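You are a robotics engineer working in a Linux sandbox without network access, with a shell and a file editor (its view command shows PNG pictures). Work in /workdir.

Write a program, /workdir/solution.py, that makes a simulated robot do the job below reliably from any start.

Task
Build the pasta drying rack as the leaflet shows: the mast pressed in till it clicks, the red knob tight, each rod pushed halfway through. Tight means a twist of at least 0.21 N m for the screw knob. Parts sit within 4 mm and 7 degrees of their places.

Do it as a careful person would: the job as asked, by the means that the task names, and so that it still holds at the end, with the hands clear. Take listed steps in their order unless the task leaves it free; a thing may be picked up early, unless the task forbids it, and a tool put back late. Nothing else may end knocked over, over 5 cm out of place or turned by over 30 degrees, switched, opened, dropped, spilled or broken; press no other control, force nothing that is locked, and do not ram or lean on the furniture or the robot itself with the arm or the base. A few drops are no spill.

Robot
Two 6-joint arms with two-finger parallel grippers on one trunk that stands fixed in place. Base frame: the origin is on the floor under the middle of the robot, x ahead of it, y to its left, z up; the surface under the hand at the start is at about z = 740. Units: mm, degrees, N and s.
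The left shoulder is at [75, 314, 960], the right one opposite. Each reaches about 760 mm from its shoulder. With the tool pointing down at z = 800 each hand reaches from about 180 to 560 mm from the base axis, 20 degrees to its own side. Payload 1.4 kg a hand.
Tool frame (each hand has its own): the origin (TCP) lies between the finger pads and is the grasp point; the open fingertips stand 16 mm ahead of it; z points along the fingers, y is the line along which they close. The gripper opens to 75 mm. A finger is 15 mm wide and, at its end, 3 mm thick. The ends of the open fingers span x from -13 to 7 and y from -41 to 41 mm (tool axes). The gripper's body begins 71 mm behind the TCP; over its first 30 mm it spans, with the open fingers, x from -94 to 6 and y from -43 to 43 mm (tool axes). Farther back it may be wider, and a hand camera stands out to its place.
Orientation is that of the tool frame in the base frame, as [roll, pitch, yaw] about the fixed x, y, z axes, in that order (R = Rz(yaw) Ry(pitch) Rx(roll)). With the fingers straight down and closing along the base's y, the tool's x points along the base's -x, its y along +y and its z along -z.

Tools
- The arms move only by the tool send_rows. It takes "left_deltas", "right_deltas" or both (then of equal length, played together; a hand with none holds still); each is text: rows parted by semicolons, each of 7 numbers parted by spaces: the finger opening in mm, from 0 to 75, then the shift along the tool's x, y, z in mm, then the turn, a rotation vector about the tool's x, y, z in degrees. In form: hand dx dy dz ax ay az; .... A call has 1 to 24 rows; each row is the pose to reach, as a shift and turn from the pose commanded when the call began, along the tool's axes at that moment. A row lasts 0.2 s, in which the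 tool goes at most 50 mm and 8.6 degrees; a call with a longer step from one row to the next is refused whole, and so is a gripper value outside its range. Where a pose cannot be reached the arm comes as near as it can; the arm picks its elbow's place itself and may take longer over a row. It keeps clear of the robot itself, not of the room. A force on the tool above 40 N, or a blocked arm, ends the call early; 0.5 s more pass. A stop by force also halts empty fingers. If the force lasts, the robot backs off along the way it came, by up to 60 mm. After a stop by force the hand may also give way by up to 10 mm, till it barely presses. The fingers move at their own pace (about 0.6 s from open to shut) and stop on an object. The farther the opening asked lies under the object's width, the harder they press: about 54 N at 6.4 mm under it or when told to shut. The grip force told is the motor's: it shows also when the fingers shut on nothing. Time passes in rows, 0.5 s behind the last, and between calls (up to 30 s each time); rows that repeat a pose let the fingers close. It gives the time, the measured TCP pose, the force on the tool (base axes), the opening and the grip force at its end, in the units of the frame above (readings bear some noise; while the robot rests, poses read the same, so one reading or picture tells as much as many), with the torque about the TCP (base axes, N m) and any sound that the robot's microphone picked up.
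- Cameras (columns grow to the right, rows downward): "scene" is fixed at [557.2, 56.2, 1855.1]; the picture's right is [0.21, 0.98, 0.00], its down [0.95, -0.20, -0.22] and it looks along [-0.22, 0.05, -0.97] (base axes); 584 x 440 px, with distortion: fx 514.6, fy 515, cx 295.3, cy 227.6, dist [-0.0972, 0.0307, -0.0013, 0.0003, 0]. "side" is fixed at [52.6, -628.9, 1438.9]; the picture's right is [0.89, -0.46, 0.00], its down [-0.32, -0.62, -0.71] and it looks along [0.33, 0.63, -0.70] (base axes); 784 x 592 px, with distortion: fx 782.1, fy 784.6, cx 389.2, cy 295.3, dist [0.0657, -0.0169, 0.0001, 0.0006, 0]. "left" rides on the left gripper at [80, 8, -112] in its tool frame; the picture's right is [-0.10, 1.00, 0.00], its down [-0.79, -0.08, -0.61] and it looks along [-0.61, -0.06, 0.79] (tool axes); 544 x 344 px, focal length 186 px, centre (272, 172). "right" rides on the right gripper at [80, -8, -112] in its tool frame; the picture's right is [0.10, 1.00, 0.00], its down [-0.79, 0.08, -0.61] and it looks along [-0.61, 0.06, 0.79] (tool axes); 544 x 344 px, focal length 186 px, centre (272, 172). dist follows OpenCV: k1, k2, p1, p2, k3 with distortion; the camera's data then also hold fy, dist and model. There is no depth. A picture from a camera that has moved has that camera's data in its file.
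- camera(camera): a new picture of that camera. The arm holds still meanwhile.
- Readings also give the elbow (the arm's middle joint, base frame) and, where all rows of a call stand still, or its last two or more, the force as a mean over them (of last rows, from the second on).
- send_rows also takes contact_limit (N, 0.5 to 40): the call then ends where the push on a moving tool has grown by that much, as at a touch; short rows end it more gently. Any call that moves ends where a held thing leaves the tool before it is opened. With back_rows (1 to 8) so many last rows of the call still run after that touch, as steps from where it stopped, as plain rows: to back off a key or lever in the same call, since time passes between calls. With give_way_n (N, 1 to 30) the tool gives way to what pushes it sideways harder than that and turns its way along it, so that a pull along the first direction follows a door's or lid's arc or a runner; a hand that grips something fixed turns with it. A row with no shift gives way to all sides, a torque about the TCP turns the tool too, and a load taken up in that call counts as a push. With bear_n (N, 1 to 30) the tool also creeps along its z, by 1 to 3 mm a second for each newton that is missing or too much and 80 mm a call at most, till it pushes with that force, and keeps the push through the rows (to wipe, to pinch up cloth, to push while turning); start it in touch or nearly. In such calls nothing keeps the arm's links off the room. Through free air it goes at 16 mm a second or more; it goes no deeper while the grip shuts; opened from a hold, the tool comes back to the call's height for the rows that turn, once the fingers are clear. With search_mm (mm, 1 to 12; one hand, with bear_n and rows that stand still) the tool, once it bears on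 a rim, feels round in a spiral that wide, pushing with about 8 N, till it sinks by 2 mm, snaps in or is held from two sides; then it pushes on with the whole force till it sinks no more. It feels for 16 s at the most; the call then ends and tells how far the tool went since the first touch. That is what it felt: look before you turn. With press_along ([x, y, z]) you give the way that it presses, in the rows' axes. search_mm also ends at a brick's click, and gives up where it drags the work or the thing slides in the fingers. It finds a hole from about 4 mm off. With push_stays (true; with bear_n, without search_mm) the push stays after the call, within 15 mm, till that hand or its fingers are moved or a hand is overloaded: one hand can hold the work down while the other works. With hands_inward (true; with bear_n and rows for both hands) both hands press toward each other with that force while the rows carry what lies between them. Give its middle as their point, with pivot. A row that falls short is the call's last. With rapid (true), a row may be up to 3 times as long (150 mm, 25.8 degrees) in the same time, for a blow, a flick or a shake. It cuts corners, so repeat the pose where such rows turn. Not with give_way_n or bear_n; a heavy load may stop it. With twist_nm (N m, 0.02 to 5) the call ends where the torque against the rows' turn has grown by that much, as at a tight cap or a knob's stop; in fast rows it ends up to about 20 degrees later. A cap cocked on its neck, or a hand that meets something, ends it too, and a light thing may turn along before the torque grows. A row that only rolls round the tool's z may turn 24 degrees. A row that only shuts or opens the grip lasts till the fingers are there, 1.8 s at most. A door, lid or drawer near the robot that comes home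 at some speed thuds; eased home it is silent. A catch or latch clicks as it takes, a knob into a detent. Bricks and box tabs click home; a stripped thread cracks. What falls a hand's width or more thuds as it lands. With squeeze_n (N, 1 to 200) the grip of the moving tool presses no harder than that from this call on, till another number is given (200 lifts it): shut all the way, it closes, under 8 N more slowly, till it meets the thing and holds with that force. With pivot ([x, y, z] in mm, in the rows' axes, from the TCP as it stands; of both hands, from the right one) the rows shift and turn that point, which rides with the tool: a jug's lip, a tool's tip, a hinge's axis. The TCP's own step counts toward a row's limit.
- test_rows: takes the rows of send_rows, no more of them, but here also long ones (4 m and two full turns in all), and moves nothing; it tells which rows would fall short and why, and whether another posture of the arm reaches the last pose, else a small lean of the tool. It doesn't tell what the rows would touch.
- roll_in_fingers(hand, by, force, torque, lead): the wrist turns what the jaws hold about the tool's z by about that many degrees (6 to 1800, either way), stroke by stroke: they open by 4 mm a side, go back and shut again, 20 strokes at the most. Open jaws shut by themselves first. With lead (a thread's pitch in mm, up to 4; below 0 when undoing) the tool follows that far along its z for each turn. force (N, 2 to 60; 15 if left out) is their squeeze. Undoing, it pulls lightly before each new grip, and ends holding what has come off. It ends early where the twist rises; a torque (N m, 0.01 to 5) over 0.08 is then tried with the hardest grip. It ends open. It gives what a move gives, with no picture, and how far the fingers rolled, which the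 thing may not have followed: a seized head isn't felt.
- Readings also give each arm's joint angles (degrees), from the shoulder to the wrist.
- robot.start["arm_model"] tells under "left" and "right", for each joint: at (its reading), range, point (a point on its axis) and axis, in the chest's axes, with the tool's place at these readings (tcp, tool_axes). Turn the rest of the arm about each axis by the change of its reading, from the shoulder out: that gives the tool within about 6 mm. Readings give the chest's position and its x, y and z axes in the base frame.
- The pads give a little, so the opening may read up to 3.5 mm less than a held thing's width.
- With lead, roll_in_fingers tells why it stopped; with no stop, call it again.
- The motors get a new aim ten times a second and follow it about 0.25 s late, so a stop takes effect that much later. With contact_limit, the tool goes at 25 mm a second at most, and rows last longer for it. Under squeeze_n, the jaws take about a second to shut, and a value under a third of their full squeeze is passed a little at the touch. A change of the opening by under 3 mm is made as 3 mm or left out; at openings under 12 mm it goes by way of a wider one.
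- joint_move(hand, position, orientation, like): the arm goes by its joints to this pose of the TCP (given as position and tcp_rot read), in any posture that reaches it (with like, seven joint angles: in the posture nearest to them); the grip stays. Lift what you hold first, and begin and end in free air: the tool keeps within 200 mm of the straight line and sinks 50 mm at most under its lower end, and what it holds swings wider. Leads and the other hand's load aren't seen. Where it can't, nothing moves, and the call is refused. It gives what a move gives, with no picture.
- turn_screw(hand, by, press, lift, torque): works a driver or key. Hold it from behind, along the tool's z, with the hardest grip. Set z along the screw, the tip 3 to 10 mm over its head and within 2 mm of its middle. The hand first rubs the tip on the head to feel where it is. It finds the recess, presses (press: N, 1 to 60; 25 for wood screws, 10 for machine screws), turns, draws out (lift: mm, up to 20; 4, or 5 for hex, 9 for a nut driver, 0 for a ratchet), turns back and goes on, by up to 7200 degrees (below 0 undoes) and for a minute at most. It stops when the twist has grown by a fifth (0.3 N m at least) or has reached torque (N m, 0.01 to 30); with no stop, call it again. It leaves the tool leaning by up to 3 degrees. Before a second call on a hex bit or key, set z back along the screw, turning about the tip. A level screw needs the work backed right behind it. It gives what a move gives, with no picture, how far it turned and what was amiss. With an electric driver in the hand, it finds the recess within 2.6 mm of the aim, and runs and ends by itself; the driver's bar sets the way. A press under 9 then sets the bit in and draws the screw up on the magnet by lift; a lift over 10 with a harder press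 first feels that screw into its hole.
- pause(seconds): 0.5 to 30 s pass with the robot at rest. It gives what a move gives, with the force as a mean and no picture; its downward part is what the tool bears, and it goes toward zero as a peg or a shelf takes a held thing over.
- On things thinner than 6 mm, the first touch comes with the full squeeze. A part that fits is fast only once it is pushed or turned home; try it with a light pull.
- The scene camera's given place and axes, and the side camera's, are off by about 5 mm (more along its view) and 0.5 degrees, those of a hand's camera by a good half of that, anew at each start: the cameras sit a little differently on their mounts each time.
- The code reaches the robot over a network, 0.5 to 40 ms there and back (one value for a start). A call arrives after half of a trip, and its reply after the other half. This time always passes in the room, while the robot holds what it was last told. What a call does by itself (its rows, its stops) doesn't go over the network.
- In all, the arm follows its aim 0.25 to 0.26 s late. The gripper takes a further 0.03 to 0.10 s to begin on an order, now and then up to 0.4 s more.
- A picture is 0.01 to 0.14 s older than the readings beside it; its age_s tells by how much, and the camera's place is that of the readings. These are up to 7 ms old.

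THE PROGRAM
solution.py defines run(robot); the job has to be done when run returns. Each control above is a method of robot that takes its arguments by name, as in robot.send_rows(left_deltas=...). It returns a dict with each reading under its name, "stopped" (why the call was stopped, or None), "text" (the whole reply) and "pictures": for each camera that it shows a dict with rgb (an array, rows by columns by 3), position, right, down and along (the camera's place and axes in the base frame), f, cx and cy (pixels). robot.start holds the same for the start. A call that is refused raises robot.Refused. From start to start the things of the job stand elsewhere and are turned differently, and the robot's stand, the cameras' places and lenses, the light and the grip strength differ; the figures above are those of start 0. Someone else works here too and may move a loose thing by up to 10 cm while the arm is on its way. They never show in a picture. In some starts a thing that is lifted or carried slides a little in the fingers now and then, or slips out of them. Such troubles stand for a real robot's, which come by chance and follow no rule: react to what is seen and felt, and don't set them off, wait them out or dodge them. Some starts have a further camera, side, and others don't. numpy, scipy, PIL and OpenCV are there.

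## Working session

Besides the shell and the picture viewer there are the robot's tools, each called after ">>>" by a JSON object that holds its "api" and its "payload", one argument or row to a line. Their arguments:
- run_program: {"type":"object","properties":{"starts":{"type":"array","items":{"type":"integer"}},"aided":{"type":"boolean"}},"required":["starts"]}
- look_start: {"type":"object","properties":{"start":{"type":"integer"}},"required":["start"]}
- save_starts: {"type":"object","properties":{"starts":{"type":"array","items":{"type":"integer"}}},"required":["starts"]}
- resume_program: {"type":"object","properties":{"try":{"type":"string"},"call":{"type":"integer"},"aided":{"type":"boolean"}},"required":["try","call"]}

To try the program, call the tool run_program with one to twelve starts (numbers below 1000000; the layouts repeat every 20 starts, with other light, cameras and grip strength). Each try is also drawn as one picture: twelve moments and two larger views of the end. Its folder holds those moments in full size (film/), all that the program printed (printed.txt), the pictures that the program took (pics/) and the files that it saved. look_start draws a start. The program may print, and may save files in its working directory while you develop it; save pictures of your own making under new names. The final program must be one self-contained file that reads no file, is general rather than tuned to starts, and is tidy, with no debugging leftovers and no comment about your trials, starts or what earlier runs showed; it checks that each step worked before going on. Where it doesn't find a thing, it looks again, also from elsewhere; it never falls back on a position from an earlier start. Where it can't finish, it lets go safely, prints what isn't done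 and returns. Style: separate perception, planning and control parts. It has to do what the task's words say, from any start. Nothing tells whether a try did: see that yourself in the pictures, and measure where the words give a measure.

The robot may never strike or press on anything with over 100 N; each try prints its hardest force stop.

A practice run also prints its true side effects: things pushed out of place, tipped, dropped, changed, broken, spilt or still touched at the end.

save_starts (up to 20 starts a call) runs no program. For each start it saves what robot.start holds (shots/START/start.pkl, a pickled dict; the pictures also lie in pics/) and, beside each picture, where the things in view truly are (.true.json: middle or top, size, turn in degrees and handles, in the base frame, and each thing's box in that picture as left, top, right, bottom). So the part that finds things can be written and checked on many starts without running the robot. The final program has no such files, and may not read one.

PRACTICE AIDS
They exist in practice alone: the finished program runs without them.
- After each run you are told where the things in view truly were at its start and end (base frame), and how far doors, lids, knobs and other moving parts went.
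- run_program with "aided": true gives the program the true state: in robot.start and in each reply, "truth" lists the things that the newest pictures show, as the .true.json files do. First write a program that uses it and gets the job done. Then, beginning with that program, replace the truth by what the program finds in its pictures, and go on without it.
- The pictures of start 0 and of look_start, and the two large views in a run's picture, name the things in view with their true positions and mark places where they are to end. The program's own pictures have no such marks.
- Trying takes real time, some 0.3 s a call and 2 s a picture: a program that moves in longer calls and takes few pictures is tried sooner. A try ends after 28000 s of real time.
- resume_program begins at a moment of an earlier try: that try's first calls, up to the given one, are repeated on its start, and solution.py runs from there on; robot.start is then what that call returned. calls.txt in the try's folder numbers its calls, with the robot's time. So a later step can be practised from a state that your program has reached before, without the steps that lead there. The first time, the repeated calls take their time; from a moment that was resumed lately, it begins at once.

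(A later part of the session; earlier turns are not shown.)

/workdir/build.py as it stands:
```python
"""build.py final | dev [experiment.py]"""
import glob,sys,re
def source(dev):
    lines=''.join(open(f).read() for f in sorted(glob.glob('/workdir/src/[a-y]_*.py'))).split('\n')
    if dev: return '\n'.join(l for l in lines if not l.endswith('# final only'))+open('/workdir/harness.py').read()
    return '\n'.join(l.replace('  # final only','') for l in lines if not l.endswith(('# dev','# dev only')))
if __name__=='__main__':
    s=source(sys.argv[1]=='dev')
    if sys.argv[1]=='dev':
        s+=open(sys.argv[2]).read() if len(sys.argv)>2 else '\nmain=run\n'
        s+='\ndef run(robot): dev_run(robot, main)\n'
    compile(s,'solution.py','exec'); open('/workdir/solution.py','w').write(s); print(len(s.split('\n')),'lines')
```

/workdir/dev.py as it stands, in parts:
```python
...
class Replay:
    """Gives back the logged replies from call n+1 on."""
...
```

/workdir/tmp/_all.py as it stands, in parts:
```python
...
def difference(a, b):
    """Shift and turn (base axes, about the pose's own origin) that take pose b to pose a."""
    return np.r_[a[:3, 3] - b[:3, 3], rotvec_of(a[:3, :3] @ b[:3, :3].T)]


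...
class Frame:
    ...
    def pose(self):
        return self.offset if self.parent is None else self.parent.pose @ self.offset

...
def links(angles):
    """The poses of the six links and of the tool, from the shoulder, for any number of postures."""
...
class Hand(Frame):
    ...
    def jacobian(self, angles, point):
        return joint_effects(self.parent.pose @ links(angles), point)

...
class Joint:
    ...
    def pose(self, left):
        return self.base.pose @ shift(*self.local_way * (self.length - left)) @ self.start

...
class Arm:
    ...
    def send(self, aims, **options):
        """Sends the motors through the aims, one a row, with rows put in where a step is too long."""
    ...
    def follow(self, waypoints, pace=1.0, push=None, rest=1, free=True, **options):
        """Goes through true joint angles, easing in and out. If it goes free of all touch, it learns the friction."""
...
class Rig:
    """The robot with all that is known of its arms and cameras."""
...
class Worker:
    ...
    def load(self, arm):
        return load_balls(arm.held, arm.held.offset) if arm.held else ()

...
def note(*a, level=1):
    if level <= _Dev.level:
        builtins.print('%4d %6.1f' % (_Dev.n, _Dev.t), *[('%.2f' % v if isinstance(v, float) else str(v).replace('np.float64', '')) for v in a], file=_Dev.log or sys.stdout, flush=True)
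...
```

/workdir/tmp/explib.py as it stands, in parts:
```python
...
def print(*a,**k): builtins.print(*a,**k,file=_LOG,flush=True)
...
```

View /workdir/runs/018_start0/film.png

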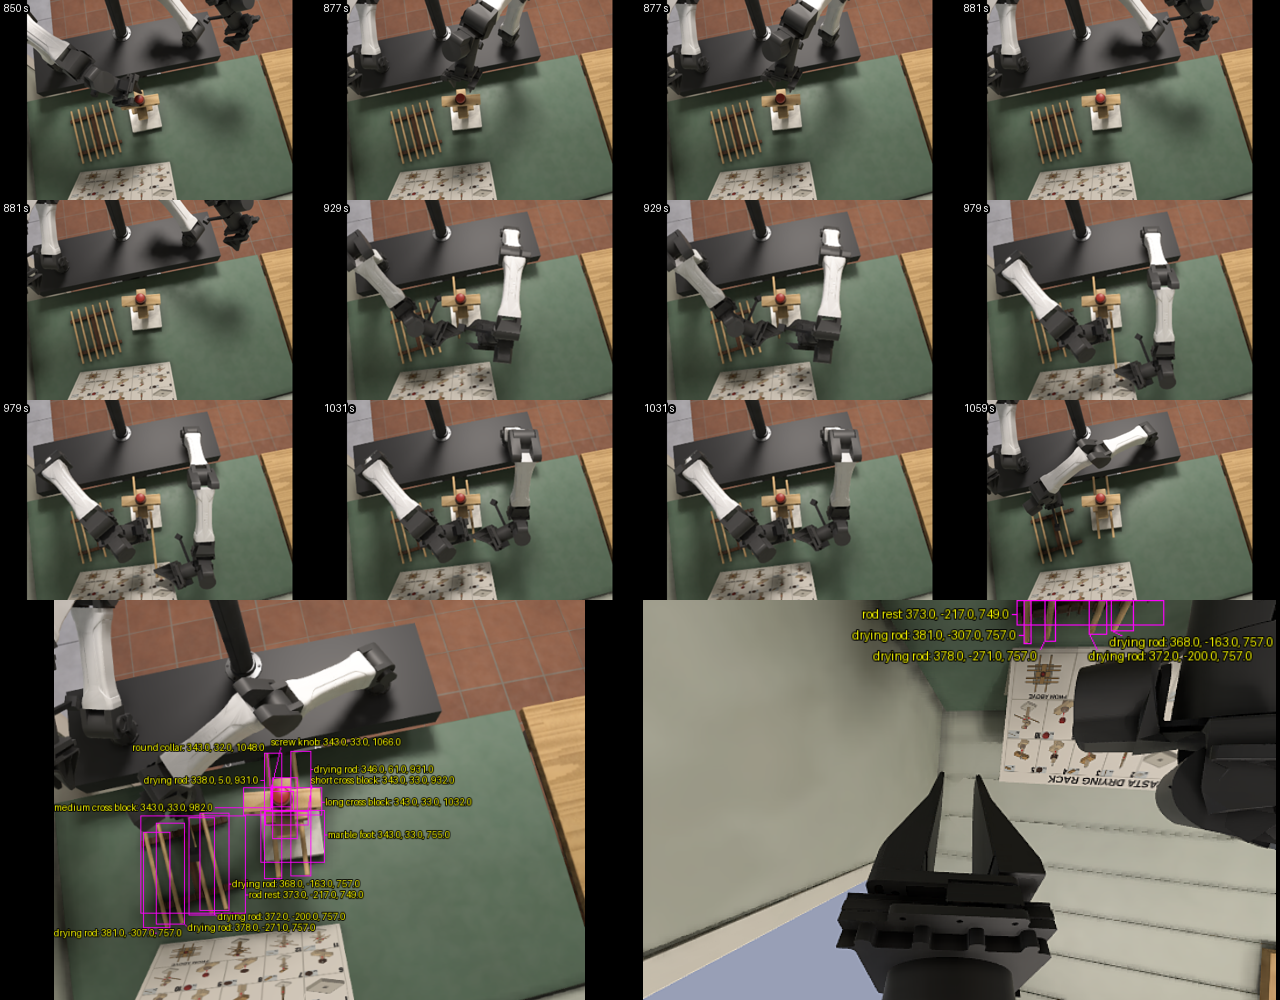

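```bash
cd /workdir && cat > tmp/tq2.py <<'E'
from dev import *
np.set_printoptions(formatter={'float':lambda v:'%6.2f'%v})
run=sys.argv[1]; rp=Replay(run); tr=pickle.load(open(f'runs/{run}/traces.pkl','rb'))
for n,side,start,wanted,motors,aim,ways,free,held,carry in tr:
    if not int(sys.argv[2])<=n<=int(sys.argv[3]): continue
    name,k,o=rp.log[n-rp.first]; read=o[side+'_joint angles']; sign=-1 if side=='left' else 1
    raw=np.array([sign * read[0], read[1], read[3], read[4], sign * (read[5] - 90), sign * read[6]])
    print(n,side[0],len(k[side+'_deltas'].split(';')),'aim',aim,'mot',raw,'pose diff',difference(links(aim)[6],links(motors)[6]))
E
./py tmp/tq2.py 018_start0 543 570;  ./py tmp/tq2.py 018_start0 616 622
```

```text
543 l 21 aim [-11.03  68.75  43.78  12.68  63.90 -52.20] mot [-11.10  67.50  42.80  14.30  62.50 -50.50] pose diff [ -3.18  -0.28 -12.14  -0.98   2.29  -0.62]
544 r 19 aim [ 28.75  43.34  46.38  68.73 -40.25 -49.77] mot [ 28.50  41.20  48.90  67.60 -39.20 -49.20] pose diff [  0.93   6.22  -4.34   0.58   0.67   1.09]
547 l 9 aim [-11.36  58.70  59.99   2.56  61.29 -53.79] mot [-11.00  61.10  58.30   4.50  61.70 -52.20] pose diff [ -1.41  -3.57  17.15  -0.66  -1.17   0.38]
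548 l 1 aim [-11.87  59.55  56.92   5.75  63.53 -53.41] mot [-11.20  60.90  58.20   5.50  62.10 -52.30] pose diff [ -3.49  -7.44  23.01  -1.45  -1.12  -1.56]
549 l 1 aim [-12.17  59.70  57.39   3.29  63.20 -53.30] mot [-11.30  60.90  56.80   6.20  62.30 -52.20] pose diff [ -3.51  -9.31  15.08  -1.40  -2.31  -1.36]
550 l 1 aim [-12.39  59.98  59.14   2.86  63.19 -53.05] mot [-11.60  61.00  57.10   5.40  62.30 -51.70] pose diff [ -7.55  -8.00   4.48  -1.05  -0.13  -1.25]
551 l 1 aim [-12.21  60.25  59.19   6.24  61.52 -52.48] mot [-11.60  61.10  58.30   5.70  62.10 -51.60] pose diff [ -4.55  -5.05   1.95   0.28   1.34   0.08]
554 l 1 aim [-12.13  60.44  56.17   6.74  61.84 -52.31] mot [-11.50  60.90  56.30   7.40  62.00 -51.30] pose diff [ -1.00  -6.05   6.90  -0.37  -0.29  -0.18]
555 l 1 aim [-12.46  60.35  58.71   4.30  61.96 -51.92] mot [-11.60  61.00  57.10   7.10  62.00 -50.80] pose diff [ -3.72  -8.21   2.51  -0.61  -0.78  -0.53]
556 l 1 aim [-12.27  60.53  58.28   7.81  61.09 -51.38] mot [-11.60  61.00  57.40   8.30  61.50 -50.40] pose diff [ -3.63  -5.83   0.41   0.03   0.84  -0.03]
557 l 1 aim [-12.18  60.55  56.01   7.75  61.30 -50.94] mot [-11.60  60.90  57.00   8.80  61.50 -50.10] pose diff [  1.82  -6.51  10.72  -0.56  -1.49  -0.22]
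560 l 1 aim [-12.07  60.45  55.91   8.03  60.72 -50.64] mot [-11.60  60.90  56.60   8.80  61.10 -49.70] pose diff [  1.67  -5.28   9.20  -0.35  -0.96   0.10]
561 l 1 aim [-12.01  60.47  56.14   9.29  60.53 -50.23] mot [-11.60  60.90  56.40   8.80  60.90 -49.70] pose diff [ -1.20  -4.24   4.88   0.06   0.26   0.01]
562 l 1 aim [-11.95  60.51  56.22   9.66  60.76 -50.20] mot [-11.50  60.90  56.40  10.00  60.90 -49.20] pose diff [ -0.80  -4.66   5.42  -0.29   0.10  -0.05]
563 l 1 aim [-12.48  60.49  55.31   9.59  60.92 -49.72] mot [-11.60  60.80  55.10  10.60  60.90 -48.80] pose diff [ -3.04  -8.22   4.00  -0.43  -0.18  -0.59]
566 l 1 aim [-12.31  60.45  57.50   9.96  60.25 -49.30] mot [-11.60  61.00  57.10  10.60  60.80 -48.60] pose diff [ -1.70  -6.45   3.96   0.01  -0.24  -0.06]
567 l 2 aim [-12.56  60.67  55.05  10.97  60.56 -49.09] mot [-11.70  60.80  55.10  11.40  60.70 -48.20] pose diff [ -3.16  -8.76   2.77  -0.22   0.20  -0.51]
568 l 1 aim [-12.35  60.47  56.55  10.85  59.91 -48.68] mot [-11.70  60.90  55.00  11.80  60.40 -47.60] pose diff [ -4.65  -5.97  -3.61   0.13   1.20   0.05]
569 l 1 aim [-12.70  60.56  56.07  12.09  60.18 -48.04] mot [-11.80  60.90  55.40  12.50  60.20 -47.30] pose diff [ -5.68  -8.67   0.33  -0.16   0.69  -0.71]
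570 l 10 aim [-11.21  55.34  66.11  -1.43  62.98 -53.93] mot [-11.00  57.50  64.30   0.40  61.00 -51.60] pose diff [ -7.93  -2.74  17.49  -1.94   0.26  -1.33]
616 l 18 aim [-69.40  71.80  30.88  80.88  11.02 108.46] mot [-68.90  71.40  30.50  81.00  10.60 108.20] pose diff [ -6.44  -0.35  -5.55   0.44   0.66  -0.74]
618 l 4 aim [-69.46  69.02  35.37  75.18  12.61 107.32] mot [-68.90  71.20  34.90  75.80  11.20 108.00] pose diff [ -6.88  -8.89  16.78  -2.45   0.60   0.11]
619 l 5 aim [-69.53  72.07  38.51  71.42  13.14 107.19] mot [-68.90  71.00  40.60  70.10  11.80 107.90] pose diff [ -9.10  -3.90  -0.17  -0.07   1.42   0.09]
620 l 1 aim [-69.33  71.54  38.27  71.39  13.40 107.35] mot [-68.80  71.00  40.70  70.10  11.80 107.90] pose diff [ -7.55  -6.97   5.55  -0.96   1.31   0.03]
621 l 1 aim [-69.14  71.20  37.77  71.78  13.72 107.46] mot [-68.70  71.00  40.70  70.20  12.10 107.90] pose diff [ -5.87  -8.69  10.70  -1.50   1.18   0.08]
622 l 1 aim [-69.00  70.98  37.48  72.05  13.97 107.57] mot [-68.60  70.90  40.40  70.30  12.70 107.90] pose diff [ -4.54  -8.24  12.48  -1.44   0.82  -0.03]
```

```bash
cd /workdir && cat > tmp/e14.py <<'E'
def main(robot):
    np.set_printoptions(formatter={'float':lambda v:'%6.2f'%v})
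    rig=Rig(robot); a=rig.arms['left']; h=a.hand
    for q0 in (np.array([-5,50,57,8,61,-50.]),np.array([10,50,30,70,10,60.]),np.array([10,10,100,40,10,20.])):
        a.follow([q0]); J=h.jacobian(h.angles,h.pose[:3,3])*np.array([1,1,1,3,3,3])[:,None]; U,S,V=np.linalg.svd(J); v=V[-1]/np.abs(V[-1]).max(); note('sv',S,v)
        base=a.aim.copy()
        for sign in (1,-1,1):
            goal=base+sign*6*v
            a.send(list(np.linspace(a.aim,goal,3)[1:])); note(sign,'lag',a.lag)
            for n in (1,1,4):
                a.send([goal]*n); note('   hold',n,a.lag)
        for k in range(8):
            a.send([a.aim-0.8*v]); note('   creep',a.lag)
E
python3 build.py dev tmp/e14.py
```

```text
2749 lines
```

>>> {"api": "run_program", "payload": {
  "starts": [0]
}}

```text
start 0: the program ran to its end; ended at 63 s after 63 calls; force stops 0; side effects: none; picture: runs/019_start0/film.png
truly, at the start (base frame, mm): marble foot middle [339.0, 57.0, 755.0], turned -92.0 degrees; short cross block middle [257.0, 535.0, 752.0], turned -126.0 degrees; drying rod middle [365.0, -129.0, 757.0], turned -85.0 degrees; drying rod middle [368.0, -164.0, 757.0], turned -85.0 degrees; square spacer middle [593.0, 291.0, 753.0], turned -112.0 degrees; medium cross block middle [478.0, 370.0, 752.0], turned -177.0 degrees; drying rod middle [372.0, -200.0, 757.0], turned -85.0 degrees; drying rod middle [375.0, -236.0, 757.0], turned -85.0 degrees; square spacer middle [336.0, 441.0, 753.0], turned 122.0 degrees; long cross block middle [297.0, 297.0, 752.0], turned -51.0 degrees; drying rod middle [378.0, -272.0, 757.0], turned -85.0 degrees; drying rod middle [382.0, -308.0, 757.0], turned -85.0 degrees; round collar middle [601.0, 411.0, 744.0],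 turned 123.0 degrees; rack mast middle [364.0, 180.0, 754.0], turned -83.0 degrees; screw knob middle [505.0, -12.0, 753.0], turned 36.0 degrees; rod rest middle [373.0, -218.0, 749.0], turned -85.0 degrees
truly, at the end (base frame, mm): marble foot middle [339.0, 57.0, 755.0], turned -92.0 degrees; short cross block middle [257.0, 535.0, 752.0], turned -126.0 degrees; drying rod middle [365.0, -129.0, 757.0], turned -85.0 degrees; drying rod middle [368.0, -164.0, 757.0], turned -85.0 degrees; square spacer middle [593.0, 291.0, 753.0], turned -112.0 degrees; medium cross block middle [478.0, 370.0, 752.0], turned -177.0 degrees; drying rod middle [372.0, -200.0, 757.0], turned -85.0 degrees; drying rod middle [375.0, -236.0, 757.0], turned -85.0 degrees; square spacer middle [336.0, 441.0, 753.0], turned 122.0 degrees; long cross block middle [297.0, 297.0, 752.0], turned -51.0 degrees; drying rod middle [378.0, -272.0, 757.0], turned -85.0 degrees; drying rod middle [382.0, -308.0, 757.0], turned -85.0 degrees; round collar middle [601.0, 411.0, 744.0], turned 123.0 degrees; rack mast middle [364.0, 180.0, 754.0], turned -83.0 degrees; screw knob middle [505.0, -12.0, 753.0], turned 36.0 degrees; rod rest middle [373.0, -218.0, 749.0], turned -85.0 degrees
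```

```bash
cd /workdir; cat tmp/e14.py; grep -v " pic \|STATE\|trials" runs/019_start0/log.txt | cut -c1-200 | head -120; wc -l src/*.py
```

```text
def main(robot):
    np.set_printoptions(formatter={'float':lambda v:'%6.2f'%v})
    rig=Rig(robot); a=rig.arms['left']; h=a.hand
    for q0 in (np.array([-5,50,57,8,61,-50.]),np.array([10,50,30,70,10,60.]),np.array([10,10,100,40,10,20.])):
        a.follow([q0]); J=h.jacobian(h.angles,h.pose[:3,3])*np.array([1,1,1,3,3,3])[:,None]; U,S,V=np.linalg.svd(J); v=V[-1]/np.abs(V[-1]).max(); note('sv',S,v)
        base=a.aim.copy()
        for sign in (1,-1,1):
            goal=base+sign*6*v
            a.send(list(np.linspace(a.aim,goal,3)[1:])); note(sign,'lag',a.lag)
            for n in (1,1,4):
                a.send([goal]*n); note('   hold',n,a.lag)
        for k in range(8):
            a.send([a.aim-0.8*v]); note('   creep',a.lag)
   1    4.7 sv [ 12.59  11.13   4.38   3.04   1.66   0.57] [ -0.00  -0.30   0.81  -1.00  -0.07  -0.44]
   2    5.6 1 lag [ -0.01  -0.25   0.49  -1.64   0.60  -0.96]
   3    6.3    hold 1 [ -0.02  -0.25   0.48  -0.94   0.62  -0.69]
   4    7.1    hold 1 [ -0.02  -0.25   0.48  -0.94   0.62  -0.69]
   5    8.4    hold 4 [ -0.01  -0.26   0.48  -0.94   0.59  -0.70]
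   6    9.4 -1 lag [ -0.06   1.28  -0.60   1.52   0.75   0.88]
   7   10.1    hold 1 [ -0.05   0.94  -0.07  -0.17   0.75   0.08]
   8   10.8    hold 1 [ -0.05   0.90  -0.01  -0.18   0.71   0.08]
   9   12.2    hold 4 [ -0.04   0.90   0.01  -0.17   0.73   0.09]
  10   13.1 1 lag [ -0.05  -2.94   1.20  -2.97  -0.04  -1.23]
  11   13.8    hold 1 [ -0.03  -2.03   1.21  -1.55  -0.01  -0.85]
  12   14.5    hold 1 [ -0.03  -2.03   1.20  -1.46  -0.00  -0.86]
  13   15.9    hold 4 [ -0.02  -2.02   1.19  -1.46  -0.00  -0.86]
  14   16.6    creep [ -0.07  -1.75   0.51  -0.66   0.03  -0.51]
  15   17.3    creep [ -0.07  -1.51  -0.14   0.13   0.08  -0.15]
  16   18.0    creep [ -0.09  -1.29  -0.79   0.94   0.13   0.19]
  17   18.8    creep [ -0.12  -0.92  -0.31  -0.14   0.15  -0.04]
  18   19.5    creep [ -0.03  -0.67  -0.76   0.26   0.21   0.32]
  19   20.2    creep [ -0.03  -0.45  -1.33   1.05   0.27   0.65]
  20   20.9    creep [ -0.08  -0.12  -0.58   0.64   0.29   0.52]
  21   21.6    creep [ -0.06   0.06  -1.04   1.02   0.31   0.79]
  22   26.0 sv [ 12.27  10.76   4.87   3.14   2.19   0.26] [  0.00   0.49  -1.00   0.60   0.00   0.00]
  23   26.9 1 lag [  0.19   1.94  -2.60   1.91  -0.25   0.33]
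  24   27.6    hold 1 [  0.19   1.84  -2.10   1.41  -0.27   0.32]
  25   28.3    hold 1 [  0.18   1.84  -2.10   1.41  -0.27   0.32]
  26   29.7    hold 4 [  0.18   1.80  -2.03   1.39  -0.27   0.32]
  27   30.6 -1 lag [  0.17  -3.13   0.89  -2.54  -0.30   0.26]
  28   31.3    hold 1 [  0.14  -1.16   0.60  -0.52  -0.30   0.28]
  29   32.0    hold 1 [  0.14  -1.11   0.20  -0.54  -0.31   0.28]
  30   33.4    hold 4 [  0.13  -1.12   0.20  -0.54  -0.31   0.27]
  31   34.5 1 lag [  0.16   2.79  -3.33   3.01  -0.26   0.33]
  32   35.2    hold 1 [  0.13   1.11  -1.00   0.83  -0.25   0.30]
  33   35.9    hold 1 [  0.13   1.11  -0.99   0.75  -0.26   0.33]
  34   37.2    hold 4 [  0.12   1.11  -0.99   0.75  -0.26   0.32]
  35   38.0    creep [  0.12   0.72  -0.19   0.27  -0.26   0.32]
  36   38.7    creep [  0.12   0.32   0.61  -0.21  -0.26   0.32]
  37   39.5    creep [  0.10  -1.38   2.97  -1.84  -0.30   0.30]
  38   40.2    creep [  0.11  -1.59   2.50  -1.95  -0.26   0.30]
  39   41.0    creep [  0.11  -1.98   3.27  -2.39  -0.26   0.30]
  40   41.7    creep [  0.11  -2.38   4.07  -2.87  -0.26   0.30]
  41   42.4    creep [  0.12  -1.68   0.42  -1.05  -0.27   0.29]
  42   43.1    creep [  0.14  -1.44   0.41  -0.69  -0.26   0.27]
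  43   45.9 sv [ 11.03   8.35   4.51   3.31   2.00   1.22] [  0.02   0.58  -1.00   0.98   0.04   0.10]
  44   46.8 1 lag [ -0.30   1.22  -1.02   1.45   0.37  -0.20]
  45   47.5    hold 1 [ -0.29   1.04  -1.00   0.75   0.37  -0.19]
  46   48.2    hold 1 [ -0.29   1.03  -0.99   0.76   0.37  -0.19]
  47   49.5    hold 4 [ -0.28   1.01  -0.93   0.73   0.37  -0.19]
  48   50.5 -1 lag [ -0.40  -1.15   0.96  -2.60  -0.09  -0.89]
  49   51.2    hold 1 [ -0.42  -1.08   0.96  -1.28  -0.10  -0.82]
  50   51.9    hold 1 [ -0.41  -1.08   0.96  -1.28  -0.10  -0.81]
  51   53.2    hold 4 [ -0.40  -1.05   0.91  -1.26  -0.11  -0.81]
  52   54.1 1 lag [ -0.20   0.95  -0.73   1.84   0.38   0.31]
  53   54.9    hold 1 [ -0.18   0.79  -0.66   0.22   0.36   0.28]
  54   55.6    hold 1 [ -0.18   0.78  -0.62   0.17   0.36   0.27]
  55   56.9    hold 4 [ -0.18   0.76  -0.56   0.14   0.36   0.28]
  56   57.6    creep [ -0.18   0.31   0.25  -0.64   0.33   0.20]
  57   58.4    creep [ -0.17  -0.10   0.59  -0.92   0.27   0.15]
  58   59.1    creep [ -0.25  -0.56   1.26  -1.23   0.27   0.03]
  59   59.8    creep [ -0.25  -0.99   1.21  -1.29   0.22  -0.01]
  60   60.6    creep [ -0.23  -1.40   1.17  -1.17   0.19  -0.11]
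  61   61.3    creep [ -0.21  -1.74   1.25  -1.20   0.20  -0.16]
  62   62.1    creep [ -0.25  -1.40   0.86  -0.87   0.13  -0.26]
  63   62.8    creep [ -0.24  -1.53   1.17  -1.12   0.12  -0.33]
  63   62.8 END cpu 1 real 78
   177 src/a_geometry.py
   161 src/b_parts.py
   187 src/c_arm.py
   428 src/d_vision.py
   180 src/e_finder.py
   140 src/f_room.py
   428 src/g_grasps.py
   235 src/h_control.py
   176 src/i_bench.py
   266 src/j_skills.py
   173 src/k_mating.py
   116 src/l_job.py
  2667 total
```

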